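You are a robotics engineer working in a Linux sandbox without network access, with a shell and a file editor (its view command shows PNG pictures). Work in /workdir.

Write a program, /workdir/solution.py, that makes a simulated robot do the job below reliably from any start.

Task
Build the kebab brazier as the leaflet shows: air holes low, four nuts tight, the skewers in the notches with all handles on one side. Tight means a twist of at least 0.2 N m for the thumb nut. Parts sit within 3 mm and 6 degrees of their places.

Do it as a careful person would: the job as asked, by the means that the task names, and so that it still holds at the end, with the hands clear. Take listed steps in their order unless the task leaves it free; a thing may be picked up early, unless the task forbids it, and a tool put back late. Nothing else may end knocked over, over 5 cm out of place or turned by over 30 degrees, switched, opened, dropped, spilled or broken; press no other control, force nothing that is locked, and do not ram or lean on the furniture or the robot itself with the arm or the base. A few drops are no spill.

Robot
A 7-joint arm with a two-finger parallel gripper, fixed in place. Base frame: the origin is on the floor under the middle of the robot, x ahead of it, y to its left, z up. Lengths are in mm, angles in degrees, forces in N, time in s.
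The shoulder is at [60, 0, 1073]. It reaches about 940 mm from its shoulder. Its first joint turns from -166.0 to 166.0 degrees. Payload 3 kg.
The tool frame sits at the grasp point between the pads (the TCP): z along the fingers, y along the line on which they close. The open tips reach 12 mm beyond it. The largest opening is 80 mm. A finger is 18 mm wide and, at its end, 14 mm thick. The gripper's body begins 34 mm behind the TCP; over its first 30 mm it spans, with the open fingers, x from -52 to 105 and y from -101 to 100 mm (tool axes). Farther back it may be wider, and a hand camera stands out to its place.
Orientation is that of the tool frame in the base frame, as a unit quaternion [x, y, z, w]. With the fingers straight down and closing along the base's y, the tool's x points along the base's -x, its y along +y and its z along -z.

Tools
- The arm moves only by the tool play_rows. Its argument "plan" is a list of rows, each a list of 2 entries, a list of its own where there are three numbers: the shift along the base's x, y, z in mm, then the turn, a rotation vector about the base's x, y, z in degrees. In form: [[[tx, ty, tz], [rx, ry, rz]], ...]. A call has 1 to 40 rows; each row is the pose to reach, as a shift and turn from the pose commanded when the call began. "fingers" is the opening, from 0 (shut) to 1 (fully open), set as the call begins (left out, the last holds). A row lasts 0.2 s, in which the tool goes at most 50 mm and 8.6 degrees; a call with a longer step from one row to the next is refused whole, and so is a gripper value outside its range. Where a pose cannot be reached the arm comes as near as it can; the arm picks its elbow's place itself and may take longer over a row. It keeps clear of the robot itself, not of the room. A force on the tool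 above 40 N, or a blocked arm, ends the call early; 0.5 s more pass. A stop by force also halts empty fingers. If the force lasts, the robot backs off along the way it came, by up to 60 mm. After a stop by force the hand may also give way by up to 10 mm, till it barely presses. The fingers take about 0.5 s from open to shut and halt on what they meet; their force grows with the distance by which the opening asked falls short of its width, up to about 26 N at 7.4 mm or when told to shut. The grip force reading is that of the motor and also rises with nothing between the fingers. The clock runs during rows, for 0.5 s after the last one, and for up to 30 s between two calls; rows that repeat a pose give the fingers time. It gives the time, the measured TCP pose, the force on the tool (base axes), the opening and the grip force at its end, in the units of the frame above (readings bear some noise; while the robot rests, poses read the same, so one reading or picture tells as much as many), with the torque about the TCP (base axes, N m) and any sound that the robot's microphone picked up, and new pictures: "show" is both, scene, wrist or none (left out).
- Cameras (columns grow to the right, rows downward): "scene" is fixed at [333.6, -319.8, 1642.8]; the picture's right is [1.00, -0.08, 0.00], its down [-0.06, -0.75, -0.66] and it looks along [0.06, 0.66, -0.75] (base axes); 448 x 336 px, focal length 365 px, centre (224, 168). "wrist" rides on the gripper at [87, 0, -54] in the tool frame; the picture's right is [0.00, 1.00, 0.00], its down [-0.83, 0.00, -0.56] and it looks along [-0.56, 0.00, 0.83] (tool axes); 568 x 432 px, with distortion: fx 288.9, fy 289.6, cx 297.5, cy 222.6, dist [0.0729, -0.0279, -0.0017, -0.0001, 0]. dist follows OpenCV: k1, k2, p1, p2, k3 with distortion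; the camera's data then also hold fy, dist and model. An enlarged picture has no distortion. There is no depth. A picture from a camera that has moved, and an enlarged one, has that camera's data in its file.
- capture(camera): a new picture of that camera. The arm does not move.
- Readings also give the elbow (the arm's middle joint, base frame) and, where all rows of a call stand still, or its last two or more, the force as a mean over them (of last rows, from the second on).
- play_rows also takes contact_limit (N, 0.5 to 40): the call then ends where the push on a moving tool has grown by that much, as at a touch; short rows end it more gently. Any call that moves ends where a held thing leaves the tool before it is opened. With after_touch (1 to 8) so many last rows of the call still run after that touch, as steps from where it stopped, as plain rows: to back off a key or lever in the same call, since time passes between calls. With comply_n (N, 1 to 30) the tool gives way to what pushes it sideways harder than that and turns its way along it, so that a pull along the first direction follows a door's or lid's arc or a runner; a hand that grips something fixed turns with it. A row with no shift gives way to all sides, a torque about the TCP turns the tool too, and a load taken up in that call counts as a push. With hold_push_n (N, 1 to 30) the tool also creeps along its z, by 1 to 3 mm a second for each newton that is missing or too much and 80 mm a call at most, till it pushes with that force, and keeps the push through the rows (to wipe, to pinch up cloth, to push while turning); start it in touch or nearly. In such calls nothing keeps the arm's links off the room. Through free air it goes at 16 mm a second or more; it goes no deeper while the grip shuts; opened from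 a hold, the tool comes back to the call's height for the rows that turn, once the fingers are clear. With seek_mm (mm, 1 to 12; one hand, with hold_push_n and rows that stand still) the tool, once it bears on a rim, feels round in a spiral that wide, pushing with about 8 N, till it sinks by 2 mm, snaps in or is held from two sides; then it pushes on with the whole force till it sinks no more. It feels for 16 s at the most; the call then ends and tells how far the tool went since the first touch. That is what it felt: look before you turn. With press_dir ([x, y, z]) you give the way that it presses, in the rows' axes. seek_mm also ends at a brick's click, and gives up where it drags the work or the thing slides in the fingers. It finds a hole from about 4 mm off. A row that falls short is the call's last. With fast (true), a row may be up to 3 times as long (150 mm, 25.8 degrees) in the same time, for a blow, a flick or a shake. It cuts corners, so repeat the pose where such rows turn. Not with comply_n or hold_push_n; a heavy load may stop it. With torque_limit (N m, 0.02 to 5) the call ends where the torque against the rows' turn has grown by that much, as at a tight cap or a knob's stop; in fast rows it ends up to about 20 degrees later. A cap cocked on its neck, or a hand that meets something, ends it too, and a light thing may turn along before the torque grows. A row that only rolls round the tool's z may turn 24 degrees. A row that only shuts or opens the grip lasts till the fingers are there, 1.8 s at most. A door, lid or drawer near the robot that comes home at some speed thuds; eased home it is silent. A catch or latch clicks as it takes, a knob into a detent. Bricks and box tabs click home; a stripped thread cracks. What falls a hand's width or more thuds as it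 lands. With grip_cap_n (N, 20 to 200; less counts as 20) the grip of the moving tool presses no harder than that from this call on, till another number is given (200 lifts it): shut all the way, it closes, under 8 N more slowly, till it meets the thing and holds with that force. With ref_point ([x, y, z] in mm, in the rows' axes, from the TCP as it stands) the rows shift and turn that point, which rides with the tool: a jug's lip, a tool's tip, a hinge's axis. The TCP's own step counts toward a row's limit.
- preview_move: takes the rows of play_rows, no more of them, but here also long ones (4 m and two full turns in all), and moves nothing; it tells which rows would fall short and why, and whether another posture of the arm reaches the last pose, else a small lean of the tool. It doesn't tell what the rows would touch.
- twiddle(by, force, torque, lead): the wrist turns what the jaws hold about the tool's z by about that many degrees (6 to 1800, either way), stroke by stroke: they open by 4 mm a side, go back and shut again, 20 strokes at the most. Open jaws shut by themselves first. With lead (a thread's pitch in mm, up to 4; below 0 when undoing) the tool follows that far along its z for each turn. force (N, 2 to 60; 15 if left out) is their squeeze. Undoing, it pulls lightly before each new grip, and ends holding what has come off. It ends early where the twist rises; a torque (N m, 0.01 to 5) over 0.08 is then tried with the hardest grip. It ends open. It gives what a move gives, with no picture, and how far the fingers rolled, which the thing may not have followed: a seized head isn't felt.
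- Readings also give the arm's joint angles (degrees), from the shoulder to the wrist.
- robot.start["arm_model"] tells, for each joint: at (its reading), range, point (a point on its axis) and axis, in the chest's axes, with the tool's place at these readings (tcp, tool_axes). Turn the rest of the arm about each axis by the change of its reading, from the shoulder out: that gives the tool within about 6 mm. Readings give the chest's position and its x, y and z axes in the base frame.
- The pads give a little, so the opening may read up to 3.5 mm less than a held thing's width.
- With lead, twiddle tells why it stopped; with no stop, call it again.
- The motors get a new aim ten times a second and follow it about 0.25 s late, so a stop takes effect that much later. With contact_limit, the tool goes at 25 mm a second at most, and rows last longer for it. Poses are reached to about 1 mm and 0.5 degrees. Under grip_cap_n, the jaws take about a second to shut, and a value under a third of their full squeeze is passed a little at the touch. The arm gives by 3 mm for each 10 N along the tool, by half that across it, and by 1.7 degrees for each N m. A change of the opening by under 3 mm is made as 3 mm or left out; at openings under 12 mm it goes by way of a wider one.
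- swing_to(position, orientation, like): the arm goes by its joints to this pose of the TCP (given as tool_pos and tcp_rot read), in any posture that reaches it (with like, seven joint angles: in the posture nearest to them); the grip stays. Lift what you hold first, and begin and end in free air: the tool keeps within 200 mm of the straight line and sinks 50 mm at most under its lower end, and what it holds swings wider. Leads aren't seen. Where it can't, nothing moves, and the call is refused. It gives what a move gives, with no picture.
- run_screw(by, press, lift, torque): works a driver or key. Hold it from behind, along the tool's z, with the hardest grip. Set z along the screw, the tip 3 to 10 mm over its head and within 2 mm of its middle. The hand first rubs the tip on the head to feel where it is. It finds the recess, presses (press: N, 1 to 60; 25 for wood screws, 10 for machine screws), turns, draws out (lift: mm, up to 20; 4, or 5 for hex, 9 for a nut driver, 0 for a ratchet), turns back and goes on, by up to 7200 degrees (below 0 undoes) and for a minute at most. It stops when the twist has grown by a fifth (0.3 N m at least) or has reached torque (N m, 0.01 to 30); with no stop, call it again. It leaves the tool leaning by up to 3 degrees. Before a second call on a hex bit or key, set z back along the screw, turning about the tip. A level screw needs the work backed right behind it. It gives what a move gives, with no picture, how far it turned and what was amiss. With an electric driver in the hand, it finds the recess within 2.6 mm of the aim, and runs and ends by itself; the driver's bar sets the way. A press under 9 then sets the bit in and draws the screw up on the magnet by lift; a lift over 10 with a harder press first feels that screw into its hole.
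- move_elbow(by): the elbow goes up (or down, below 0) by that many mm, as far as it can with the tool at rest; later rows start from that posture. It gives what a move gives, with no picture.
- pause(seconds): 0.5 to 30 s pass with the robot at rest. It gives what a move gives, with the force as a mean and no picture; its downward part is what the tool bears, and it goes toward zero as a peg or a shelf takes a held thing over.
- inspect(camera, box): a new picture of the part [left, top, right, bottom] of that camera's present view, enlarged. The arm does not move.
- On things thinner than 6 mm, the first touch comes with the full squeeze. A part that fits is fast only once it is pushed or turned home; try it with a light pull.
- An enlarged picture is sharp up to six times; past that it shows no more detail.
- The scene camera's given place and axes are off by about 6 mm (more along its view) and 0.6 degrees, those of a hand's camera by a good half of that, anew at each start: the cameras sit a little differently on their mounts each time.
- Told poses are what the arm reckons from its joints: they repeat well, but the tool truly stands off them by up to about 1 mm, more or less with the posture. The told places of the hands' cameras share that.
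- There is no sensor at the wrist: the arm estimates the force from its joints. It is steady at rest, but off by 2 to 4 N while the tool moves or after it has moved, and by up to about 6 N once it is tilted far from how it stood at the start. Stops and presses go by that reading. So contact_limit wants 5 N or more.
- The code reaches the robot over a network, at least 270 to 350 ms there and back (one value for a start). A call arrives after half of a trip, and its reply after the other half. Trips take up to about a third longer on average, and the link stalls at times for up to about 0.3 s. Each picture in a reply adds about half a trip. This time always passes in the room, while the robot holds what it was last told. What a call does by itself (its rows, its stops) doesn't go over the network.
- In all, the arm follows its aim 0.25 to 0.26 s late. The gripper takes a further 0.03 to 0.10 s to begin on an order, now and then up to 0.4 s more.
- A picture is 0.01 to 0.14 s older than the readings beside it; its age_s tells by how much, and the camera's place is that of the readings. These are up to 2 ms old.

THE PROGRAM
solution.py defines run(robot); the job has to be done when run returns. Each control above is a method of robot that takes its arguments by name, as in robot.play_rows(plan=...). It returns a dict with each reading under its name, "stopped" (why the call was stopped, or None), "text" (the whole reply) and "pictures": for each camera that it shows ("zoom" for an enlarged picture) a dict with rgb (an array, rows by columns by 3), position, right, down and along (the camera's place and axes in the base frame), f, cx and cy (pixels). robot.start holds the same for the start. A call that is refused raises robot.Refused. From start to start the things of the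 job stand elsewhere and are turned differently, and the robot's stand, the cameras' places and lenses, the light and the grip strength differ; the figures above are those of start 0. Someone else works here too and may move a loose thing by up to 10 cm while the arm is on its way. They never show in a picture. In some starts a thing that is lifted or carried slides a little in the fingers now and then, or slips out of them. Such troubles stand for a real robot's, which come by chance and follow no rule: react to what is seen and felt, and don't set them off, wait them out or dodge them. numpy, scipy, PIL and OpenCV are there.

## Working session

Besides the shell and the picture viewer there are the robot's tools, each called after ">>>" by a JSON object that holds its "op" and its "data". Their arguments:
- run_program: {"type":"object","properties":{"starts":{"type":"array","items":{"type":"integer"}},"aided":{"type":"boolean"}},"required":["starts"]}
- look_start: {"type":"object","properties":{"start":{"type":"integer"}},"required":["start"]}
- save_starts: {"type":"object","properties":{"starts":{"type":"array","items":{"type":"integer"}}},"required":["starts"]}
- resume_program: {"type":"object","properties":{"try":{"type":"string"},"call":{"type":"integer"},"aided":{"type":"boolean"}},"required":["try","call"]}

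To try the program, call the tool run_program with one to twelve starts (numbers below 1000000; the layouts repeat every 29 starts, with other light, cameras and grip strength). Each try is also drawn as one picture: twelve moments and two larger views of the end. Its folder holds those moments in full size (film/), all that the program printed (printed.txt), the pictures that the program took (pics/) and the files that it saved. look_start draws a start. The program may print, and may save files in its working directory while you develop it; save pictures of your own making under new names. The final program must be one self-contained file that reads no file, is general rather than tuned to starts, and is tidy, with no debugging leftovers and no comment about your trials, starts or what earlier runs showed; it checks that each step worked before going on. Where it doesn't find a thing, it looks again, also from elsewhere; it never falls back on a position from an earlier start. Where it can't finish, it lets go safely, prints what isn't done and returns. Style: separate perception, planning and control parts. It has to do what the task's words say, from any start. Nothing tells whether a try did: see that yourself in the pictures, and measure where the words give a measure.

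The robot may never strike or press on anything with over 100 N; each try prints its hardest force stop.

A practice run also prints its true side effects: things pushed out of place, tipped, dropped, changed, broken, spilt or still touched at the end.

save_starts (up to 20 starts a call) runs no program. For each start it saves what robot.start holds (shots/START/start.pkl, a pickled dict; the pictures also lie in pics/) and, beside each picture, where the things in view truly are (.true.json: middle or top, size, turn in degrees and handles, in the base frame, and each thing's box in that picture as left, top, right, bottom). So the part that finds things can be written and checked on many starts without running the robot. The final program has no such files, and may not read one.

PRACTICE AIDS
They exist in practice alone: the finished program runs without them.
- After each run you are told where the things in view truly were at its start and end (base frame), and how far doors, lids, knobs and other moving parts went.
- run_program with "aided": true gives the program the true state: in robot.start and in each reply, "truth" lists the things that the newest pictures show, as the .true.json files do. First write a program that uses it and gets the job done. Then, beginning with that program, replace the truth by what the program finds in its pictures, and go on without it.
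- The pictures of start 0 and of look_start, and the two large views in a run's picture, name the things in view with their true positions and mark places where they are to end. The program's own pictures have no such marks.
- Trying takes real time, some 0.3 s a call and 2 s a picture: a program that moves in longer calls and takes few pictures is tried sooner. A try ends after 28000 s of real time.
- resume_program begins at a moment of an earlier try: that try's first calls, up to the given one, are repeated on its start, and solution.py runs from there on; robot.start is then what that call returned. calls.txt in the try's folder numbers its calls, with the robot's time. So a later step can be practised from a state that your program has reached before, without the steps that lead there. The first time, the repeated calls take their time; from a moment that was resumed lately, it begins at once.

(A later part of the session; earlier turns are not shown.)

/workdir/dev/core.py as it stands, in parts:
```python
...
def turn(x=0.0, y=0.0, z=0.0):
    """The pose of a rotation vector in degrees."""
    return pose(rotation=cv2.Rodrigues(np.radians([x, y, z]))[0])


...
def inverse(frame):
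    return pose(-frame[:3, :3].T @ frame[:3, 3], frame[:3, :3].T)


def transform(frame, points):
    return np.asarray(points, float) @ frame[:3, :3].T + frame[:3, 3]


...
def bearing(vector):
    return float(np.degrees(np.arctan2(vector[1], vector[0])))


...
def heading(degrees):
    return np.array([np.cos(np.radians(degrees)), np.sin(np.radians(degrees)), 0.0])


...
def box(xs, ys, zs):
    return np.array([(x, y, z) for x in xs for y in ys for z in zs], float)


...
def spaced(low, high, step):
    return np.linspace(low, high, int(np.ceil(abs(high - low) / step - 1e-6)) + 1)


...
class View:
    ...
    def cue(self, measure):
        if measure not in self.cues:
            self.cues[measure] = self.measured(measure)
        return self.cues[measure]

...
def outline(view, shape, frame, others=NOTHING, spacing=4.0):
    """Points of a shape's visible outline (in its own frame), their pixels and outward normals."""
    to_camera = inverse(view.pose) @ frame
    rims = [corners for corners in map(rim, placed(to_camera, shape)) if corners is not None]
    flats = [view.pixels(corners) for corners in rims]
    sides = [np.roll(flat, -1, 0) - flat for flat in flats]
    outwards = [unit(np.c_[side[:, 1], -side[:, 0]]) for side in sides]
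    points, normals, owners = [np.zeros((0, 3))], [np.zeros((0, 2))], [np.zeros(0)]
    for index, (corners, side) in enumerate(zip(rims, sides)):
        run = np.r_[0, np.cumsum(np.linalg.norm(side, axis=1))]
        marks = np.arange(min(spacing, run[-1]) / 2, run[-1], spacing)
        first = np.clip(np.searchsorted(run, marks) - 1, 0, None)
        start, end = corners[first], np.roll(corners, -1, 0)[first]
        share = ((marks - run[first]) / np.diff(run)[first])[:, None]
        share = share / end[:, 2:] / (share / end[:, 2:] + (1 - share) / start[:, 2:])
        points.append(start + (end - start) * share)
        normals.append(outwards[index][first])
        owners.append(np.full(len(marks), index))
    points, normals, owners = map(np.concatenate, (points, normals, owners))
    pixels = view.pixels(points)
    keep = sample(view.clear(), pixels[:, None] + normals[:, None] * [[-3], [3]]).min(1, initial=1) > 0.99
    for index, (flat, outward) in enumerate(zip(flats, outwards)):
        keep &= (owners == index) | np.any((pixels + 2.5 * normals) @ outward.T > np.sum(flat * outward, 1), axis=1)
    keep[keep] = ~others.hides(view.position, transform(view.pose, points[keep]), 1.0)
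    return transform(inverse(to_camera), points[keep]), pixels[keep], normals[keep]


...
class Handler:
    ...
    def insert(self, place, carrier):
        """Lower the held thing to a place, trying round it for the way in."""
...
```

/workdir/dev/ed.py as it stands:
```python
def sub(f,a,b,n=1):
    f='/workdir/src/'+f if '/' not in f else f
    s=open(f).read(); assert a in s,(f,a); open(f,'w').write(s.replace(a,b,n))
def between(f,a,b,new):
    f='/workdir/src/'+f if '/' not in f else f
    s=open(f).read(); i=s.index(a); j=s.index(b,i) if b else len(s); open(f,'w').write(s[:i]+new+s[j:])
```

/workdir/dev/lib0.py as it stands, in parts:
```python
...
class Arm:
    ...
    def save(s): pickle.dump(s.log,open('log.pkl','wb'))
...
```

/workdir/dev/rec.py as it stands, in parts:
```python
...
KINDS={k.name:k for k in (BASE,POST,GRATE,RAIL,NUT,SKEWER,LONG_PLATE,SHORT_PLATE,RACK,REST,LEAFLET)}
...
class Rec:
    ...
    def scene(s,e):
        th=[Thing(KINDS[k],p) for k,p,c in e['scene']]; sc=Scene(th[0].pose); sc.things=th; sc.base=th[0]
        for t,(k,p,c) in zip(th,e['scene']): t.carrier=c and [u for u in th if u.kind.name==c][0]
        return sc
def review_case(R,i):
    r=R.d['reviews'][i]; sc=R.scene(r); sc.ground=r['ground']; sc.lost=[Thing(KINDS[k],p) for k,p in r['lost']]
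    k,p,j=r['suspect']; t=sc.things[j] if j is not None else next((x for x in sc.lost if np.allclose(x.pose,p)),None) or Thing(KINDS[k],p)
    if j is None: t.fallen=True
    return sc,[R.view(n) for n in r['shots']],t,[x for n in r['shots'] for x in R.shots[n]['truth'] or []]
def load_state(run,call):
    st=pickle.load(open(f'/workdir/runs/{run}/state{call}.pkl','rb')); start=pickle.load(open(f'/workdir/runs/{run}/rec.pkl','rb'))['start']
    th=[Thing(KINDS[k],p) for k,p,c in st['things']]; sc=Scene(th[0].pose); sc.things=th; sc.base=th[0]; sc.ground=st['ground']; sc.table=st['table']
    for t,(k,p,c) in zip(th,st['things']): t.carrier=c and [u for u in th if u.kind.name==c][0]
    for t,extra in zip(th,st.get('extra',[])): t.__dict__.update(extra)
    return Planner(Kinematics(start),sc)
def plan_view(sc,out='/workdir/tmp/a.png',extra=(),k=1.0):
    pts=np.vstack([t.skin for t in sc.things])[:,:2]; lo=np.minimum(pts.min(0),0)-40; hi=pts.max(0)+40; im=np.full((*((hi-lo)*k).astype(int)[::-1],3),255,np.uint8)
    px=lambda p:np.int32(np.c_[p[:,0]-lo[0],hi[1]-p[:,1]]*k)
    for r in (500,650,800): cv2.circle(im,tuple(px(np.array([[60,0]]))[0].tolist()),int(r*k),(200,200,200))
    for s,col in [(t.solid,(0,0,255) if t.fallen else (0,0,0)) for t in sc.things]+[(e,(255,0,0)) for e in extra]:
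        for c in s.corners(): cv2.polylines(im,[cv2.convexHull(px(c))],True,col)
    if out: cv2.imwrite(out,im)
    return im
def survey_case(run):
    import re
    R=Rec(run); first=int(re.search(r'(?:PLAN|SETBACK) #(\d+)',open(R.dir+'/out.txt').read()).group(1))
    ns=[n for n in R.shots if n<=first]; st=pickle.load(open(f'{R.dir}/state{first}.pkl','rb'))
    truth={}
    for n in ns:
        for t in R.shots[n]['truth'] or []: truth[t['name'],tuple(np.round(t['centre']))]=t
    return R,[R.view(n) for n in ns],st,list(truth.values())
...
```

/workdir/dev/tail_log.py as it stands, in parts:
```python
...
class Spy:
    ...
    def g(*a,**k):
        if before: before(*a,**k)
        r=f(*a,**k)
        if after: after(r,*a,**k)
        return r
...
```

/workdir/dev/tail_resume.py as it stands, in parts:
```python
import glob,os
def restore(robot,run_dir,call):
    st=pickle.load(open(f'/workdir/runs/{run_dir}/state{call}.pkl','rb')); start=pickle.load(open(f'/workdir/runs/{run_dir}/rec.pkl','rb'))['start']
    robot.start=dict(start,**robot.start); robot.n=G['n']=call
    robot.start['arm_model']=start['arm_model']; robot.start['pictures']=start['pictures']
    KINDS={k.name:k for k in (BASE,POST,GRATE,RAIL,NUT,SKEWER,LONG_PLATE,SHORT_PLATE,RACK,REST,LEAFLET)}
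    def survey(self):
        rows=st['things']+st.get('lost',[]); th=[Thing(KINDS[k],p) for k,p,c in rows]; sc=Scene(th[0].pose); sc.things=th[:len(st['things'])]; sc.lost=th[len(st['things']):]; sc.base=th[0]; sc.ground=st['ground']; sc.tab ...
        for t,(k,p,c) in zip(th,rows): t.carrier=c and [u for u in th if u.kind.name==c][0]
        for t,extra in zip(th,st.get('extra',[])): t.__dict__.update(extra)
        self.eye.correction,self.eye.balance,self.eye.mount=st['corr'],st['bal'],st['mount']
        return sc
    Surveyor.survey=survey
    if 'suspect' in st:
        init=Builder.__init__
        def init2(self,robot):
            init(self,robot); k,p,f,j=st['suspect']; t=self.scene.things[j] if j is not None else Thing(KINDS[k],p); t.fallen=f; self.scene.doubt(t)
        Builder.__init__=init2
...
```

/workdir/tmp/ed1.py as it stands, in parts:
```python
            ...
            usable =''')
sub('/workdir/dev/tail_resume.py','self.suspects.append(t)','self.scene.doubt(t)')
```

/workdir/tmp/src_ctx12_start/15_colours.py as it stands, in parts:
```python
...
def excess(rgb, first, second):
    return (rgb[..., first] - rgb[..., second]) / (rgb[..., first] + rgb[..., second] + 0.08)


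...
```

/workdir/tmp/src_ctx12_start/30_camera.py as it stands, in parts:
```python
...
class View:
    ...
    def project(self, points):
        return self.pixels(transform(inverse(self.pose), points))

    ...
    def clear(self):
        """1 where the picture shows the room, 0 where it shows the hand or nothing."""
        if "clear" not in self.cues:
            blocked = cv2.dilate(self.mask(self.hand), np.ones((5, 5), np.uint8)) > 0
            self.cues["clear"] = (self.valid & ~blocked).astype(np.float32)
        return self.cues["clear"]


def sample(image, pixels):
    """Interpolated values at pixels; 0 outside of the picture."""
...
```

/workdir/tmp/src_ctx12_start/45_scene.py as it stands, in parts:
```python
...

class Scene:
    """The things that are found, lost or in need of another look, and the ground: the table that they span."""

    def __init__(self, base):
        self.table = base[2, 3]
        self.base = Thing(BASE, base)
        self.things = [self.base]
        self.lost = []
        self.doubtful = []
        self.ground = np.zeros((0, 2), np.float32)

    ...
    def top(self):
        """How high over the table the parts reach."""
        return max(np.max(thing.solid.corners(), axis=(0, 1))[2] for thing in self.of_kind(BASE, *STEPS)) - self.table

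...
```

```bash
cd /workdir && sed -n 120,199p src/45_scene.py; python3 - <<'E'
import sys; sys.path.insert(0,'/workdir/dev')
from rec import *
pl=load_state('045_start125',267); sc=pl.scene
im=plan_view(sc,None,k=0.8)
pts=np.vstack([t.skin for t in sc.things])[:,:2]; lo=np.minimum(pts.min(0),0)-40; hi=pts.max(0)+40
px=lambda p:np.int32(np.c_[p[:,0]-lo[0],hi[1]-p[:,1]]*0.8)
cv2.polylines(im,[px(sc.ground)],True,(0,160,0))
f=np.array(Image.open('/workdir/runs/045_start125/pics/000_scene.png').convert('RGB')) if False else None
cv2.imwrite('/workdir/tmp/a.png',im)
E
ls runs/045_start125/film
```

```text
        """Find the things that are still missing."""
        space = ColourSpace(views, self.base.pose[:3, 3], 750)
        for kind in self.missing():
            for thing in self.discover(kind, space, STOCK[kind] - len(self.of_kind(kind)), strictness):
                if kind is RACK:
                    self.things += [Thing(plate, thing.pose @ place, thing) for plate, place in RACK_LOAD]
        feet = np.vstack([thing.skin for thing in self.things])
        self.ground = cv2.convexHull(np.float32(np.vstack([self.ground, feet[feet[:, 2] < self.table + 12, :2]])))[:, 0]

    def discover(self, kind, space, count, strictness):
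        guesses = [guess for stance in kind.stances
                   for guess in space.search(kind.patches, stance, kind.folds, 0.25 * strictness)]
        found = []
        for _, guess in sorted(guesses, key=lambda entry: -entry[0]):
            if len(found) < count and not self.is_taken(kind, guess):
                fit = self.examine(kind, guess, space.views)
                if fit.support > 0.4 * strictness and not self.is_taken(kind, fit.pose):
                    found.append(Thing(kind, fit.pose))
                    self.things.append(found[-1])
        return found

    def is_taken(self, kind, frame):
        """Whether a known thing stands where this one is thought to show its colour."""
        points = transform(frame, kind.patches[0].solid.skin(10.0))
        alike = [thing for thing in self.things if set(thing.kind.colours) & set(kind.colours)]
        taken = self.solid().grown(1) + Solid.union(thing.solid.grown((2, 2, 30)) for thing in alike)
        return taken.contains(points).mean() > 0.3

    def is_borne(self, kind, frame):
        """Whether a thing would lie on the table or on something, at a pose."""
        height = lowest(kind.solid.at(frame)) - self.table
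        return height > -5 and (height < 2 and tilt_of(frame) < 4 or self.solid().gap(transform(frame, kind.skin).T) < 5)

    def laid(self, frame, stance):
        """A stance on the table, at a pose's place and heading."""
        return level_pose(*frame[:2, 3], self.table, yaw_of(frame)) @ shift(*-stance[:2, 3]) @ stance

    def examine(self, kind, guess, views):
        """The best fit of a thing near a rough guess."""
        middle = pose(kind.patches[0].solid.frames[:, :3, 3].mean(0))
        views = nearest_views(views, transform(guess, middle[:3, 3]))
        others = self.solid()

        def fit(features, start, spread, search):
            return fit_pose(views, features, start, spread, search, middle, others)

        if kind is SKEWER:
            guess = fit(kind.features[:1], guess, (8, 5, 8, 0, 8, 8), 7).pose
            ways = [guess @ middle @ turn(z=way) @ inverse(middle) for way in (0, 180)]
            laid = [self.laid(way @ middle, stance @ middle) for way in ways for stance in kind.stances[:2]]
            resting = [fit(kind.features, each @ inverse(middle), (4, 3, 0, 0, 0, 3), 6) for each in laid]
            free = [fit(kind.features, way @ middle @ turn(y=dip) @ inverse(middle), (3, 2, 3, 0, 6, 3), 6)
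                    for way in ways for dip in (-5, 0, 5)]
            fits = resting + [each._replace(count=0.9 * each.count) for each in free
                              if all(distance(each.pose, other.pose) > 7 or angle(each.pose, other.pose) > 3.5
                                     for other in resting)]
            fits = [each for each in fits if self.is_borne(kind, each.pose)] or resting
        elif kind is RACK:
            edges, faces = ([piece for plate, place in RACK_LOAD for piece in placed(place, plate.details[index].shape)]
                            for index in (0, 1))
            features = [Feature(edges, STEEL), Feature(faces + kind.features[0].shape, WOOD)]
            rough = max((fit(features, guess @ shift(along), (10, 3, 0, 0, 0, 2), 6) for along in (-16, -8, 0, 8, 16)),
                        key=lambda each: each.count).pose
            guess = max(kind.twins(rough), key=lambda twin: break_in_edge(views, twin @ shift(0, -SLOT_PITCH, 65)))
            fits = [fit(features, guess, (3, 3, 0, 0, 0, 1), 3)]
        elif kind is NUT:
            fits = [fit(kind.features, guess @ shift(3 * x, 3 * y), (5, 5, 0, 0, 0, 0), 4) for x, y in CORNERS]
        elif kind is POST:
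            fits = [fit(kind.features, guess @ turn(z=yaw), (5, 5, 0, 0, 0, 20), 5) for yaw in (0, 30, 60)]
        elif kind is GRATE:
            bed = [Feature(kind.patches[0].solid.corners(), IRON)]
            rough = max((fit(bed, guess @ shift(along, across), (7, 7, 0, 0, 0, 4), 7)
                         for along, across in product((0, -12, 12), repeat=2)), key=merit).pose
            fits = [fit(kind.features, rough @ shift(along), (3, 3, 0, 0, 0, 1.5), 3) for along in range(-16, 17, 4)]
        elif kind is LEAFLET:
            fits = [fit(kind.features, guess, (15, 15, 0, 0, 0, 4), 15)]
        else:
            fits = [fit(kind.features, guess @ shift(along, across), (7, 7, 0, 0, 0, 4), 7)
                    for along, across in product((0, -10, 10, -20, 20), (0, -8, 8) if kind is REST else [0])]
        return max(fits, key=lambda each: each.count)
00_0s.png
01_27s.png
02_55s.png
03_106s.png
04_135s.png
05_174s.png
06_221s.png
07_276s.png
08_362s.png
09_486s.png
10_606s.png
11_715s.png
```

View /workdir/tmp/a.png

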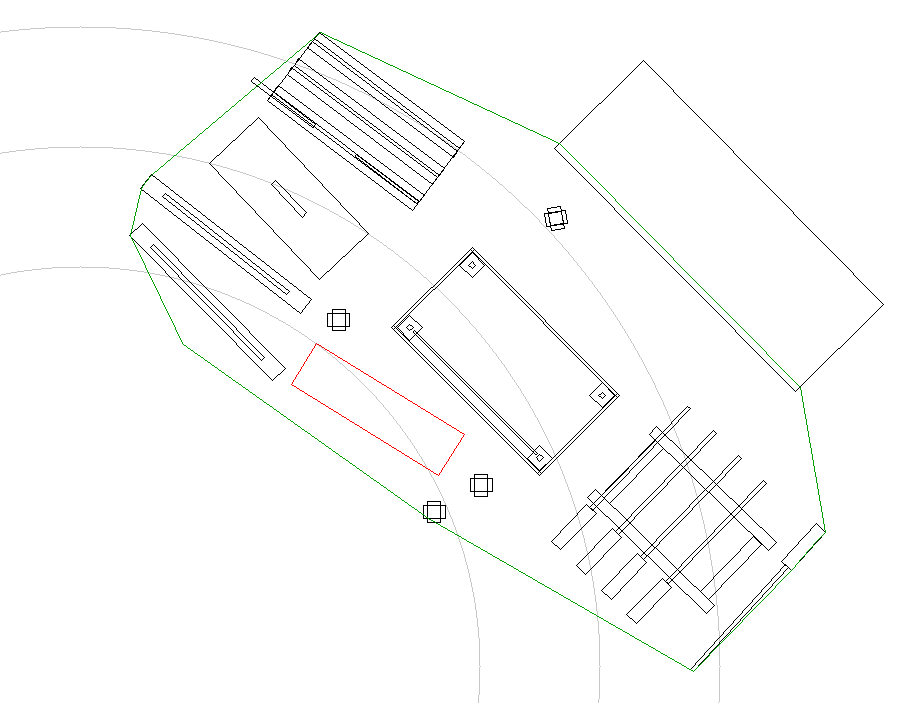

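```bash
cd /workdir && cat src/15_colours.py | head -50; sed -n 1,88p src/30_camera.py; cat > tmp/g1.py <<'E'
import sys; sys.path.insert(0,'/workdir/dev')
from rec import *
tiles=[]
for run in sys.argv[1:]:
    R,views,st,T=survey_case(run); B=st['things'][0][1]; c=4.0
    xs,ys=np.meshgrid(np.arange(-760,760,c),np.arange(420,-480,-c)); P=transform(B,np.dstack([xs,ys,0*xs]).reshape(-1,3))
    ims=[]
    for v in views:
        px=v.project(P); ok=sample(v.clear(),px)>0.99; im=sample(v.rgb,px).astype(float); im[~ok.ravel()]=np.nan; ims.append(im.reshape(*xs.shape,3))
    m=np.nanmedian(ims,0); m=np.nan_to_num(m); tiles.append(np.uint8(np.clip(m/np.percentile(m,80)*200,0,255)))
while len(tiles)%3: tiles.append(tiles[0]*0)
Image.fromarray(np.vstack([np.hstack(tiles[k:k+3]) for k in range(0,len(tiles),3)])).save('/workdir/tmp/a.png')
E
python3 tmp/g1.py 044_start12{0,1,2,3,4,5,6,7,8} 042_start{95,96,97} 2>&1 | grep -v Warn | tail -3
```

```text
# ----------------------------------------------------------------------------
# Colours, in pictures that are balanced to make the table a neutral 1
# ----------------------------------------------------------------------------

Colour = namedtuple("Colour", "likeness contrast")


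def ramp(value, none, full):
    return np.clip((value - none) / (full - none), 0, 1)


def excess(rgb, first, second):
    return (rgb[..., first] - rgb[..., second]) / (rgb[..., first] + rgb[..., second] + 0.08)


def tinted(rgb, lowest, highest, strength):
    """Likeness to a warm colour whose hue (0 red, 90 yellow) lies in a range."""
    reddish, yellowish = excess(rgb, 0, 1), excess(rgb, 1, 2)
    hue = np.degrees(np.arctan2(yellowish, reddish))
    return (ramp(np.hypot(reddish, yellowish), 0.6 * strength, strength)
            * ramp(hue, lowest - 4, lowest + 4) * ramp(hue, highest + 4, highest - 4))


def logarithm(rgb):
    return np.log(np.maximum(rgb, 0) + 0.05)


def darkness(rgb):
    return -logarithm(rgb.mean(-1)) / 1.4


def gleam(rgb):
    """Likeness to a thin line that is colder and lighter than both its sides."""
    cold_and_light = excess(rgb, 2, 0) - 0.3 * darkness(rgb)
    return ramp(cv2.morphologyEx(cold_and_light, cv2.MORPH_TOPHAT, np.ones((9, 9))), 0.03, 0.15)


def dots(rgb):
    """Likeness to a small spot that differs from what lies round it on every side."""
    strokes = [np.ones((1, 15), np.uint8), np.ones((15, 1), np.uint8), np.eye(11, dtype=np.uint8),
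               np.eye(11, dtype=np.uint8)[::-1]]
    spots = [np.min([cv2.morphologyEx(image, hat, stroke) for stroke in strokes], axis=0)
             for image in (darkness(rgb), 1.5 * excess(rgb, 0, 2)) for hat in (cv2.MORPH_TOPHAT, cv2.MORPH_BLACKHAT)]
    return ramp(np.max(spots, axis=0), 0.015, 0.07)


def stripes(rgb):
    """Likeness to close bars that are not of wood."""
    ridges = cv2.morphologyEx(darkness(rgb), cv2.MORPH_CLOSE, np.ones((9, 9))) - darkness(rgb)
    ridges = ramp(ridges, 0.03, 0.1) * ramp(excess(rgb, 0, 2), 0.25, 0.15)
# ----------------------------------------------------------------------------
# Perception: pictures, and the fit of a known shape to its outline in them
# ----------------------------------------------------------------------------

class View:
    """A straightened, balanced picture with its camera's pose and what of the hand is in the way."""

    def __init__(self, picture, correction=np.eye(4), balance=np.ones(3), hand=NOTHING):
        self.focal = np.array([picture["f"], picture.get("fy", picture["f"])], float)
        self.centre = np.array([picture["cx"], picture["cy"]], float) - 0.5
        self.size = np.array(picture["rgb"].shape[1::-1])
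        self.matrix = np.r_[np.c_[np.diag(self.focal), self.centre], [UP]]
        columns, rows = cv2.initUndistortRectifyMap(self.matrix, np.array(picture.get("dist", np.zeros(5)), float),
                                                    None, self.matrix, tuple(self.size), cv2.CV_32FC1)
        straight = cv2.remap(picture["rgb"], columns, rows, cv2.INTER_CUBIC, borderMode=cv2.BORDER_REPLICATE)
        self.rgb = straight.astype(np.float32) * np.float32(balance)
        self.valid = (columns > 1) & (columns < self.size[0] - 2) & (rows > 1) & (rows < self.size[1] - 2)
        left, _, right = np.linalg.svd(np.array([picture["right"], picture["down"], picture["along"]], float).T)
        self.told = pose(picture["position"], left @ right)
        self.pose = self.told @ correction
        self.hand = hand
        self.cues = {}

    @property
    def position(self):
        return self.pose[:3, 3]

    def measured(self, measure):
        return measure(cv2.GaussianBlur(self.rgb, (0, 0), 0.7)).astype(np.float32)

    def cue(self, measure):
        if measure not in self.cues:
            self.cues[measure] = self.measured(measure)
        return self.cues[measure]

    def pixels(self, local):
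        return local[..., :2] / np.maximum(local[..., 2:], 1e-3) * self.focal + self.centre

    def project(self, points):
        return self.pixels(transform(inverse(self.pose), points))

    def rays(self, pixels):
        """Directions in the camera's frame, 1 deep."""
        return np.c_[(np.reshape(pixels, (-1, 2)) - self.centre) / self.focal, np.ones(np.size(pixels) // 2)]

    def at_height(self, pixels, height):
        rays = self.rays(pixels) @ self.pose[:3, :3].T
        return self.position + rays * ((height - self.position[2]) / np.minimum(rays[:, 2], -1e-3))[:, None]

    def pixel_size(self, point):
        return float(np.linalg.norm(point - self.position) / self.focal[0])

    def mask(self, solid):
        """The pixels that a solid covers."""
        image = np.zeros(self.rgb.shape[:2], np.uint8)
        for corners in map(rim, solid.at(inverse(self.pose)).corners()):
            if corners is not None:
                cv2.fillConvexPoly(image, np.round(np.clip(self.pixels(corners), -3e4, 3e4)).astype(np.int32), 1)
        return image

    def clear(self):
        """1 where the picture shows the room, 0 where it shows the hand or nothing."""
        if "clear" not in self.cues:
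            blocked = cv2.dilate(self.mask(self.hand), np.ones((5, 5), np.uint8)) > 0
            self.cues["clear"] = (self.valid & ~blocked).astype(np.float32)
        return self.cues["clear"]


def sample(image, pixels):
    """Interpolated values at pixels; 0 outside of the picture."""
    pixels = np.atleast_2d(np.float32(np.clip(pixels, -100, 1e4)))
    if not pixels.size:
        return np.zeros(pixels.shape[:-1] + image.shape[2:])
    values = cv2.remap(image, pixels.reshape(len(pixels), -1, 2), None, cv2.INTER_LINEAR)
    return values.reshape(pixels.shape[:-1] + image.shape[2:])


def rim(piece, near=8.0):
    """The corners, in order, of the outline of a convex piece that is given in a camera's frame."""
    ahead, behind = piece[piece[:, 2] >= near], piece[piece[:, 2] < near]
    if len(ahead) and len(behind):
        share = (ahead[:, None, 2:] - near) / (ahead[:, None, 2:] - behind[None, :, 2:])
        ahead = np.vstack([ahead, (ahead[:, None] * (1 - share) + behind[None] * share).reshape(-1, 3)])
    if len(ahead) < 3:
        return None
    order = cv2.convexHull((1000 * ahead[:, :2] / ahead[:, 2:]).astype(np.float32), returnPoints=False)[:, 0]
    return ahead[order] if len(order) > 2 else None

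    values = cv2.remap(image, pixels.reshape(len(pixels), -1, 2), None, cv2.INTER_LINEAR)
cv2.error: OpenCV(4.12.0) /io/opencv/modules/imgproc/src/imgwarp.cpp:1713: error: (-215:Assertion failed) dst.cols < SHRT_MAX && dst.rows < SHRT_MAX && src.cols < SHRT_MAX && src.rows < SHRT_MAX in function 'remap'
```

View /workdir/tmp/a.png

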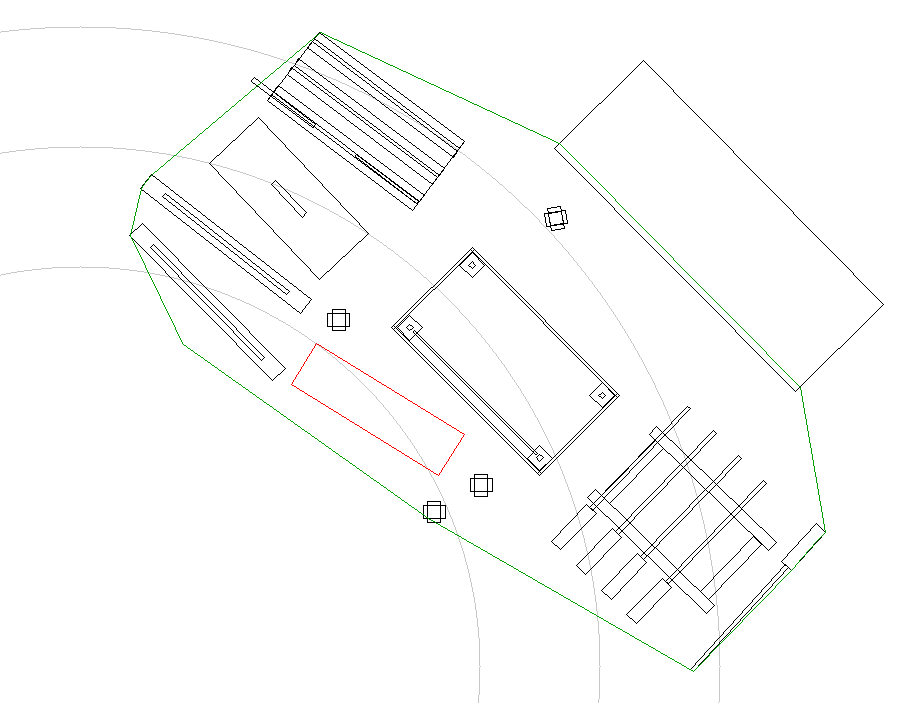

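```bash
cd /workdir && sed -i 's/P=transform(B,np.dstack(\[xs,ys,0\*xs\]).reshape(-1,3))/P=transform(B,np.dstack([xs,ys,0*xs]))/; s/im\[~ok.ravel()\]/im[~ok]/' tmp/g1.py && python3 tmp/g1.py 044_start12{0,1,2,3,4,5,6,7,8} 042_start{95,96,97} 2>&1 | grep -v Warn | tail -3
```

```text
  m=np.nanmedian(ims,0); m=np.nan_to_num(m); tiles.append(np.uint8(np.clip(m/np.percentile(m,80)*200,0,255)))
```

View /workdir/tmp/a.png

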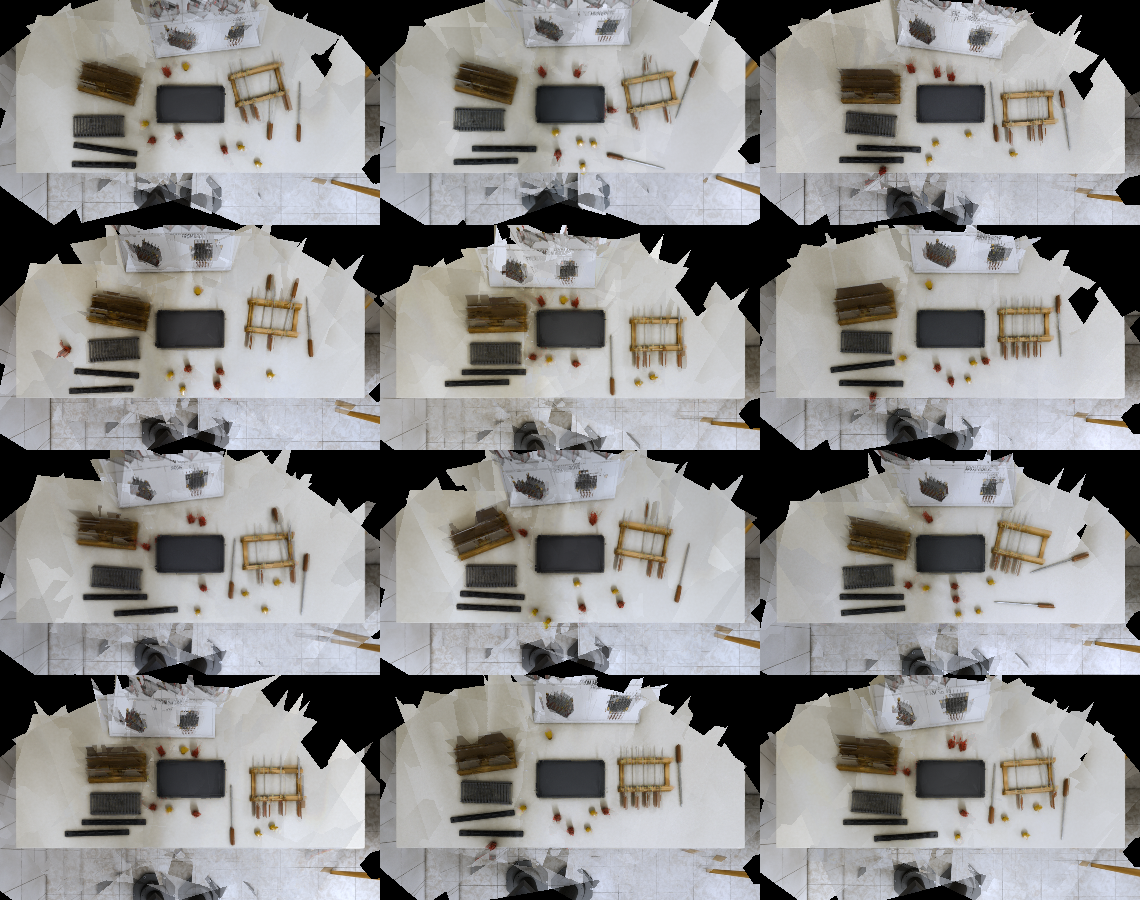

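```bash
cd /workdir && cat src/75_survey.py | sed -n 1,78p; cat > tmp/e1.py <<'E'
import sys; sys.path.insert(0,'dev')
from ed import *
sub('15_colours.py','''def gleam(rgb):''','''def coldness(rgb):
    return excess(rgb, 2, 0)


def gleam(rgb):''')
sub('15_colours.py','cold_and_light = excess(rgb, 2, 0) -','cold_and_light = coldness(rgb) -')
sub('45_scene.py','''class Scene:''','''def find_brink(views, feet, yaw):
    """The clearest straight step in the tint beyond some points on the table: its strength, and how far out it lies."""
    outward, across, heights = transform(turn(z=-yaw), feet).T
    lines, spots = outward.max() + np.arange(-12, 400, 4), spaced(across.min(), across.max(), 12)
    points = transform(turn(z=yaw), box(lines, spots, [heights.min()])).reshape(len(lines), -1, 3)
    steps, count = 0, 30
    for view in views:
        tint, clear = (sample(image, view.project(points)) for image in (view.cue(coldness), view.clear()))
        shown = np.minimum(clear[2:], clear[:-2]) > 0.99
        steps, count = steps + np.sum((tint[2:] - tint[:-2]) * shown, axis=1), count + shown.sum(1)
    steps = np.abs(steps) / count
    return steps.max(), lines[steps.argmax()] if steps.max() > 0.012 else outward.max()


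def find_table(views, feet):
    """The corners of the table top round some points on it. Its back is taken to end at the farthest of them."""
    toward = bearing(-feet.mean(0))
    front = max(toward + np.arange(-60, 61, 1.5), key=lambda yaw: find_brink(views, feet, yaw)[0])
    ahead, left, right = (find_brink(views, feet, front + side)[1] for side in (0, 90, -90))
    return transform(turn(z=front), box((np.min(feet @ heading(front)), ahead), (-right, left), [0]))[[0, 1, 3, 2], :2]


class Scene:''')
E
python3 tmp/e1.py; python3 dev/build.py; cat > tmp/g2.py <<'E'
import sys; sys.path.insert(0,'/workdir/dev')
from rec import *
np.set_printoptions(suppress=True,precision=3,linewidth=200)
for run in sys.argv[1:]:
    R,views,st,T=survey_case(run); B=st['things'][0][1]
    feet=np.vstack([transform(p,KINDS[k].skin) for k,p,c in st['things']]); feet=feet[feet[:,2]<B[2,3]+12]; feet[:,2]=B[2,3]
    t=time.time(); g=find_table(views,feet); t=time.time()-t; front=bearing(g[3]-g[0])
    loc=transform(inverse(B),np.c_[g,np.zeros(4)])[:,:2]
    print(run,'%.1fs'%t,loc.round().astype(int).tolist(),np.array([find_brink(views,feet,front+s)[0] for s in (0,90,-90,10,45)]),flush=True)
E
dev/par2.sh tmp/g2.py $(ls runs | grep "^04[1-4]") 2>&1 | sort
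```

```text
# ----------------------------------------------------------------------------
# Control: the first look over the table
# ----------------------------------------------------------------------------

Station = namedtuple("Station", "aside radius yaw pitch")
FIRST_STATIONS = [[Station(aside, 600, 180, 17) for aside in group]
                  for group in ((20, 0, -20), (-45, 45), (70, -70), (-95, 95))]
MAIN_STATIONS = [Station(-46, 610, 180, 17), Station(-20, 480, 180, 25), Station(20, 480, 180, 25),
                 Station(44, 600, 180, 17), Station(24, 720, 335, 22), Station(-24, 720, 335, 22)]
SPARE_STATIONS = [Station(-55, 720, 300, 22), Station(-55, 460, 180, 25), Station(0, 440, 180, 28),
                  Station(55, 460, 180, 25), Station(50, 720, 300, 22), Station(0, 720, 335, 22)]


class Surveyor:
    """Looks the table over, calibrates the hand's camera and builds the scene."""

    HEIGHT = 330.0

    def __init__(self, robot, arm, eye):
        self.robot = robot
        self.arm = arm
        self.eye = eye
        self.kinematics = arm.kinematics

    def visit(self, tools):
        shots = []
        for tool in tools:
            if self.kinematics.solve(tool) is not None:
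                self.arm.swing(tool)
                shots.append(self.eye.shoot())
        return shots

    def station_poses(self, stations, centre):
        middle = self.kinematics.azimuth(centre)
        foot = np.r_[self.kinematics.shoulder[:2], centre[2] + self.HEIGHT]
        return [downward(foot + radius * heading(middle + aside), middle + aside + yaw, pitch)
                for aside, radius, yaw, pitch in stations]

    def seek_base(self):
        centre = work_centre(self.robot.start["pictures"]["scene"])
        if centre is None:
            centre = np.r_[self.arm.pose[:2, 3], np.mean(TABLE_HEIGHTS)]
        shots, under_shoulder = [], np.r_[centre[:2], self.kinematics.shoulder[2] - self.HEIGHT]
        for stations in FIRST_STATIONS:
            shots += self.visit(self.station_poses(stations, under_shoulder))
            self.eye.balance = table_balance([shot.picture for shot in shots], centre)
            pads = pad_view(shots, self.eye.balance)
            self.eye.correction = inverse(pads.told) @ pads.pose
            base = find_base([self.eye.view(shot) for shot in shots], centre)
            if base is not None:
                return shots, base
        raise Setback("the base is nowhere to be seen")

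    def survey(self):
        if self.arm.opening < Arm.FULL_OPENING - 2:
            self.arm.set_opening(Arm.FULL_OPENING)
        shots, base = self.seek_base()
        centre = base[:3, 3]
        azimuth = self.kinematics.azimuth(centre)
        shots += self.visit(self.station_poses(MAIN_STATIONS, centre))
        shots += self.visit([downward(centre + (0, 0, 255) + 20 * heading(azimuth + yaw), azimuth + yaw, 14)
                             for yaw in (345, 270, 180, 95)])
        self.eye.balance = table_balance([shot.picture for shot in shots], centre)
        views = [self.eye.view(shot) for shot in shots]
        self.eye.correction, base = calibrate(views, pad_view(shots, self.eye.balance), shots[0], base)
        scene = Scene(max(BASE.twins(base), key=lambda twin: twin[:3, 1] @ heading(azimuth)))
        scene.take_stock(views)
        if scene.missing():
            shots = self.visit(self.station_poses(SPARE_STATIONS, centre))
            views += [self.eye.view(shot) for shot in shots]
            scene.take_stock(views)
        if scene.missing():
            scene.take_stock(views, 0.6)
        if RACK in scene.missing():
            raise Setback("the rack of plates is nowhere to be seen")
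        scene.lost = [Thing(kind, scene.base.pose) for kind in scene.missing() if kind in STEPS
                      for _ in range(STOCK[kind] - len(scene.of_kind(kind)))]
        return scene
built 2775 lines
041_start71 1.0s [[-532, -226], [-236, 432], [891, -75], [595, -733]] [0.018 0.003 0.005 0.024 0.02 ]
041_start73 0.9s [[-533, -207], [-234, 455], [566, 94], [267, -568]] [0.033 0.003 0.005 0.037 0.033]
041_start76 0.9s [[-604, -117], [-94, 535], [524, 52], [14, -600]] [0.028 0.004 0.002 0.016 0.081]
041_start89 0.9s [[-621, -54], [-3, 560], [881, -329], [264, -943]] [0.02  0.011 0.002 0.013 0.132]
041_start91 0.8s [[-638, 33], [383, 643], [740, 46], [-281, -564]] [0.021 0.015 0.003 0.01  0.03 ]
041_start92 0.9s [[-640, 21], [413, 738], [1079, -241], [26, -957]] [0.022 0.02  0.002 0.008 0.04 ]
041_start93 0.9s [[-607, -39], [18, 504], [471, -19], [-154, -561]] [0.025 0.008 0.002 0.014 0.013]
041_start94 1.0s [[-562, -220], [-275, 465], [835, 0], [548, -685]] [0.023 0.008 0.004 0.039 0.018]
042_start100 1.0s [[-526, -229], [-184, 584], [980, 95], [638, -718]] [0.022 0.012 0.005 0.035 0.015]
042_start102 1.0s [[-533, -207], [-234, 456], [566, 94], [266, -569]] [0.03  0.004 0.005 0.033 0.035]
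042_start105 1.0s [[-601, -126], [-114, 532], [526, 59], [40, -599]] [0.032 0.006 0.003 0.014 0.062]
042_start95 1.0s [[-613, 77], [298, 419], [502, -125], [-408, -466]] [0.027 0.008 0.003 0.018 0.014]
042_start96 1.0s [[-537, 169], [391, 339], [476, -125], [-452, -295]] [0.029 0.036 0.003 0.007 0.009]
042_start97 1.0s [[-569, -105], [-256, 494], [901, -110], [589, -709]] [0.019 0.01  0.003 0.028 0.053]
042_start98 1.0s [[-567, -173], [-343, 432], [894, -27], [669, -632]] [0.04  0.011 0.004 0.067 0.024]
042_start99 1.1s [[-473, 180], [828, 292], [867, -162], [-434, -275]] [0.031 0.105 0.005 0.009 0.008]
043_start101 1.1s [[-581, -198], [-319, 479], [564, 137], [301, -540]] [0.025 0.006 0.003 0.039 0.003]
043_start103 1.1s [[-565, -178], [-334, 420], [533, 85], [303, -512]] [0.041 0.006 0.003 0.052 0.024]
043_start104 1.1s [[-574, -187], [-322, 410], [875, -96], [623, -693]] [0.019 0.009 0.003 0.027 0.034]
043_start106 1.0s [[-530, 198], [667, 288], [701, -163], [-496, -253]] [0.023 0.014 0.004 0.008 0.008]
043_start116 1.0s [[-528, -204], [-427, 349], [906, 105], [805, -448]] [0.053 0.005 0.004 0.244 0.014]
043_start117 1.0s [[-581, -174], [-273, 482], [528, 105], [221, -550]] [0.022 0.008 0.003 0.03  0.017]
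043_start118 1.1s [[-621, -54], [-12, 551], [872, -337], [263, -943]] [0.019 0.013 0.002 0.013 0.15 ]
043_start119 1.0s [[-495, 199], [816, 244], [832, -226], [-479, -272]] [0.025 0.121 0.01  0.012 0.013]
044_start120 1.1s [[-639, 32], [183, 525], [539, -69], [-283, -561]] [0.018 0.01  0.002 0.008 0.026]
044_start121 1.0s [[-640, 21], [382, 719], [1050, -259], [27, -957]] [0.018 0.024 0.002 0.008 0.038]
044_start122 1.1s [[-410, 270], [894, 150], [846, -368], [-458, -248]] [0.016 0.089 0.023 0.012 0.007]
044_start123 1.0s [[-561, -221], [-276, 464], [886, -20], [600, -705]] [0.03  0.01  0.003 0.059 0.016]
044_start124 1.0s [[-612, 78], [299, 419], [502, -125], [-409, -466]] [0.032 0.012 0.003 0.02  0.015]
044_start125 1.0s [[-537, 168], [392, 338], [477, -124], [-452, -295]] [0.028 0.023 0.003 0.009 0.011]
044_start126 1.1s [[-569, -105], [-257, 493], [903, -113], [591, -710]] [0.028 0.01  0.003 0.045 0.03 ]
044_start127 1.0s [[-567, -173], [-344, 430], [874, -20], [651, -624]] [0.036 0.005 0.003 0.043 0.027]
044_start128 1.1s [[-472, 180], [829, 290], [867, -167], [-433, -278]] [0.032 0.108 0.006 0.008 0.011]
044_start129 1.1s [[-529, -227], [-238, 434], [895, -64], [604, -725]] [0.018 0.006 0.005 0.03  0.023]
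```

```bash
cd /workdir && cat > tmp/e1.py <<'E'
import sys; sys.path.insert(0,'dev')
from ed import *
sub('15_colours.py','''def coldness(rgb):
    return excess(rgb, 2, 0)


''','')
sub('15_colours.py','cold_and_light = coldness(rgb) -','cold_and_light = excess(rgb, 2, 0) -')
between('45_scene.py','def find_brink','def find_table','''def find_brink(views, feet, yaw):
    """The clearest straight edge beyond some points on the table: how clear it is, and how far out it lies."""
    outward, across, heights = transform(turn(z=-yaw), feet).T
    lines, spots = outward.max() + np.arange(-12, 320, 4), spaced(across.min(), across.max(), 12)
    points = transform(turn(z=yaw), box(lines, spots, [heights.min()])).reshape(len(lines), -1, 3)
    steps, count = 0, 60
    for view in views:
        colours, clear = (sample(image, view.project(points)) for image in (view.cue(logarithm), view.clear()))
        shown = np.minimum(clear[2:], clear[:-2]) > 0.99
        steps = steps + np.sum(np.tanh((colours[2:] - colours[:-2]) / 0.05) * shown[..., None], axis=1)
        count = count + shown.sum(1)
    steps = np.abs(steps).max(1) / count
    return steps.max(), lines[steps.argmax()] if steps.max() > 0.3 else outward.max()


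''')
E
python3 tmp/e1.py; python3 dev/build.py; dev/par2.sh tmp/g2.py $(ls runs | grep "^04[24]") 2>&1 | sort
```

```text
built 2772 lines
042_start100 1.1s [[-689, 230], [698, 223], [695, -268], [-691, -261]] [0.669 0.381 0.492 0.123 0.14 ]
042_start102 1.1s [[-690, 258], [693, 250], [690, -271], [-693, -263]] [0.682 0.444 0.47  0.129 0.172]
042_start105 1.0s [[-689, 212], [695, 200], [691, -272], [-692, -260]] [0.541 0.333 0.504 0.113 0.234]
042_start95 1.0s [[-693, 187], [695, 177], [691, -273], [-696, -262]] [0.658 0.326 0.543 0.121 0.211]
042_start96 1.0s [[-689, 241], [692, 238], [692, -268], [-690, -265]] [0.652 0.399 0.498 0.227 0.11 ]
042_start97 1.1s [[-688, 255], [694, 241], [689, -273], [-693, -260]] [0.585 0.417 0.512 0.102 0.094]
042_start98 1.0s [[-695, 227], [689, 243], [695, -258], [-689, -273]] [0.548 0.512 0.473 0.134 0.155]
042_start99 1.1s [[-693, 202], [691, 212], [694, -261], [-689, -272]] [0.723 0.412 0.456 0.109 0.106]
044_start120 1.1s [[-691, 256], [695, 242], [690, -271], [-696, -257]] [0.472 0.4   0.521 0.118 0.083]
044_start121 1.1s [[-691, 255], [693, 251], [691, -267], [-693, -262]] [0.606 0.463 0.49  0.095 0.102]
044_start122 1.1s [[-688, 259], [695, 240], [688, -274], [-695, -255]] [0.499 0.382 0.552 0.119 0.139]
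044_start123 1.1s [[-689, 250], [691, 247], [690, -265], [-691, -261]] [0.632 0.504 0.475 0.184 0.106]
044_start124 1.0s [[-688, 188], [695, 176], [692, -274], [-692, -262]] [0.632 0.318 0.568 0.122 0.27 ]
044_start125 1.1s [[-693, 241], [689, 238], [688, -268], [-694, -265]] [0.637 0.35  0.547 0.213 0.103]
044_start126 1.1s [[-687, 255], [698, 242], [693, -273], [-692, -259]] [0.626 0.477 0.496 0.118 0.095]
044_start127 1.1s [[-695, 226], [689, 243], [695, -257], [-689, -274]] [0.523 0.515 0.492 0.148 0.128]
044_start128 1.1s [[-692, 203], [687, 211], [690, -262], [-689, -270]] [0.7   0.419 0.469 0.129 0.118]
044_start129 1.2s [[-693, 221], [692, 228], [695, -261], [-690, -268]] [0.717 0.429 0.491 0.124 0.135]
```

```bash
cd /workdir && cat > tmp/e1.py <<'E'
import sys; sys.path.insert(0,'dev')
from ed import *
sub('45_scene.py','''    return steps.max(), lines[steps.argmax()] if steps.max() > 0.3 else outward.max()
''','''    return steps.max(), max(lines[np.argmax(steps > 0.3)], outward.max())
''')
sub('45_scene.py','''"""The clearest straight edge beyond some points on the table: how clear it is, and how far out it lies."""''','''"""How clearly a straight edge shows beyond some points on the table, and how far out the first one lies."""''')
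sub('45_scene.py','''def find_table(views, feet):
    """The corners of the table top round some points on it. Its back is taken to end at the farthest of them."""
''','''def find_ground(views, scene):
    """The corners of the table top. It is taken to end at the last thing on it where no edge shows."""
    feet = np.vstack([thing.skin for thing in scene.things])
    feet = feet[feet[:, 2] < scene.table + 12]
''')
sub('45_scene.py','''        feet = np.vstack([thing.skin for thing in self.things])
        self.ground = cv2.convexHull(np.float32(np.vstack([self.ground, feet[feet[:, 2] < self.table + 12, :2]])))[:, 0]
''','')
sub('45_scene.py','''"""The things that are found, lost or in need of another look, and the ground: the table that they span."""''','''"""The things that are found, lost or in need of another look, and the ground: the outline of the table."""''')
sub('45_scene.py','np.zeros((0, 2), np.float32)','np.zeros((0, 2))')
sub('75_survey.py','''        scene.lost = [Thing''','''        scene.ground = find_ground(views, scene)
        scene.lost = [Thing''')
sub('dev/rec.py' if False else '/workdir/dev/rec.py',"sc.ground=st['ground']; sc.table=st['table']","sc.ground=wide(sc,st['ground']); sc.table=st['table']")
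sub('/workdir/dev/rec.py',"sc.ground=r['ground']","sc.ground=wide(sc,r['ground'])")
W='''def wide(sc,g):
    if len(g)==4: return g
    back=transform(inverse(sc.base.pose),np.c_[g,np.zeros(len(g))])[:,1].max()
    return transform(sc.base.pose,[(-688,back,0),(688,back,0),(688,-263,0),(-688,-263,0)])[:,:2]
'''
sub('/workdir/dev/rec.py','def review_case',W+'def review_case')
sub('/workdir/dev/tail_resume.py','def restore',W+'def restore')
sub('/workdir/dev/tail_resume.py',"sc.ground=st['ground']","sc.ground=wide(sc,st['ground'])")
E
python3 tmp/e1.py; python3 dev/build.py; sed -i 's/g=find_table(views,feet)/g=find_ground(views,load_state(run,int(__import__("re").search(r"(?:PLAN|SETBACK) #(\\d+)",open(R.dir+"\/out.txt").read()).group(1))).scene)/' tmp/g2.py; dev/par2.sh tmp/g2.py $(ls runs | grep "^04[013]") 2>&1 | sort | cut -c1-100;  python3 tmp/u1.py 044_start125:166:long_plate 045_start125:210:long_plate 045_start125:267:long_plate 044_start120:503:rail 044_start121:509:nut
```

```text
built 2773 lines
040_start62 1.0s [[-479, 234], [437, 248], [445, -256], [-472, -271]] [0.511 0.444 0.517 0.123 0.11 
040_start67 1.0s [[-477, 240], [444, 238], [443, -272], [-478, -270]] [0.659 0.421 0.508 0.252 0.094
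040_start71 1.1s [[-692, 221], [688, 227], [690, -262], [-690, -267]] [0.716 0.4   0.47  0.116 0.144
040_start73 1.0s [[-438, 256], [692, 249], [689, -266], [-441, -260]] [0.704 0.428 0.473 0.115 0.158
040_start76 1.0s [[-452, 211], [693, 201], [689, -268], [-457, -258]] [0.636 0.482 0.426 0.126 0.217
040_start77 1.0s [[-692, 217], [693, 212], [691, -266], [-693, -260]] [0.681 0.357 0.519 0.106 0.111
040_start87 1.0s [[-692, 231], [692, 233], [693, -237], [-691, -239]] [0.481 0.381 0.495 0.15  0.084
040_start88 1.0s [[-690, 204], [692, 211], [695, -258], [-687, -266]] [0.682 0.421 0.529 0.149 0.124
040_start89 1.0s [[-460, 238], [691, 234], [690, -267], [-461, -263]] [0.592 0.423 0.503 0.119 0.113
040_start90 1.0s [[-693, 209], [689, 221], [693, -261], [-689, -272]] [0.557 0.412 0.502 0.118 0.109
041_start71 1.0s [[-690, 229], [693, 224], [691, -268], [-692, -263]] [0.687 0.4   0.474 0.129 0.141
041_start73 1.1s [[-439, 255], [692, 249], [690, -266], [-441, -260]] [0.714 0.434 0.464 0.142 0.143
041_start76 1.0s [[-453, 211], [693, 200], [689, -268], [-457, -258]] [0.637 0.477 0.431 0.12  0.231
041_start89 1.1s [[-460, 238], [692, 235], [690, -266], [-461, -263]] [0.591 0.417 0.503 0.125 0.103
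041_start91 1.0s [[-479, 234], [437, 248], [445, -257], [-471, -271]] [0.475 0.381 0.541 0.144 0.129
041_start92 1.1s [[-463, 255], [693, 249], [690, -267], [-465, -262]] [0.59  0.492 0.51  0.079 0.102
041_start93 1.0s [[-446, 250], [689, 259], [693, -261], [-442, -270]] [0.615 0.355 0.533 0.123 0.239
041_start94 1.1s [[-689, 251], [488, 247], [486, -265], [-691, -261]] [0.631 0.478 0.467 0.145 0.108
043_start101 1.1s [[-691, 246], [692, 241], [690, -261], [-693, -256]] [0.724 0.375 0.559 0.144 0.12
043_start103 1.1s [[-450, 205], [693, 203], [692, -263], [-451, -261]] [0.591 0.523 0.501 0.104 0.16
043_start104 1.1s [[-691, 227], [694, 218], [690, -269], [-694, -259]] [0.603 0.368 0.547 0.121 0.12
043_start106 1.1s [[-692, 218], [449, 214], [448, -264], [-694, -260]] [0.71  0.348 0.545 0.165 0.12
043_start116 1.1s [[-692, 230], [692, 233], [693, -236], [-691, -239]] [0.513 0.485 0.513 0.175 0.09
043_start117 1.1s [[-694, 203], [689, 212], [692, -257], [-691, -266]] [0.678 0.428 0.471 0.148 0.11
043_start118 1.1s [[-460, 236], [691, 233], [689, -263], [-461, -260]] [0.633 0.429 0.53  0.107 0.11
043_start119 1.1s [[-693, 210], [689, 221], [693, -261], [-689, -272]] [0.551 0.449 0.502 0.117 0.08
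044_start125:166:long_plate [('short', -63, -42, 35, 0), ('short', 64, -42, 35, 1), ('long ', 4, 12, 22, 88)]
   5.1s turn short plate [-63. -42.  35.]->[-96. -42.  35.] t0 w3 x0 z56 p0 r0 o23 c0
   2.8s turn long plate [ 4. 12. 22.]->[-273. -212.    1.] t90 w60 x0 z30 p20 r0 o80 c102
   0.7s turn long plate [-273. -212.    1.]->[ 79.   0. 113.] t90 w60 x25 z30 p38 r0 o80 c51
   0.1s seat long plate [ 79.   0. 113.]->[328. -80.  48.] t0 w3 x36 z54 p84 r0 o23 c15
045_start125:210:long_plate [('short', 64, -42, 35, 1), ('long ', 5, 12, 22, 88), ('short', -96, -43, 35, 3)]
   2.7s turn long plate [ 5. 12. 22.]->[-272. -212.    1.] t90 w60 x0 z30 p20 r0 o75 c101
   0.7s turn long plate [-272. -212.    1.]->[ 79.   0. 113.] t90 w60 x25 z30 p38 r0 o80 c51
   0.0s seat long plate [ 79.   0. 113.]->[328. -79.  48.] t0 w3 x36 z54 p84 r0 o23 c15
045_start125:267:long_plate [('short', 64, -42, 35, 1), ('short', -96, -43, 35, 3), ('long ', 229, -278, 1, 90)]
   1.2s None
044_start120:503:rail [('rail', -61, -134, 9, 0)]
   0.8s drag rail [ -61. -134.    9.]->[-104. -159.    9.] t0 w0 x0 z31 p0 r0 o0 c9
   0.1s park rail [-104. -159.    9.]->[-367. -166.    9.] t0 w6 x-19 z23 p32 r0 o26 c22
   0.0s seat rail [-367. -166.    9.]->[ -0. -55.  89.] t0 w6 x0 z20 p0 r0 o26 c1
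044_start121:509:nut [('nut', 71, -156, 12, 73)]
   4.2s drag nut [  71. -156.   12.]->[  23. -169.   12.] t72 w0 x28 z21 p0 r0 o0 c9
   0.7s turn nut [  23. -169.   12.]->[ 561. -192.   13.] t0 w26 x-9 z19 p27 r14 o36 c39
   0.0s seat nut [ 561. -192.   13.]->[115. -55.  99.] t0 w26 x0 z26 p0 r0 o46 c0
```

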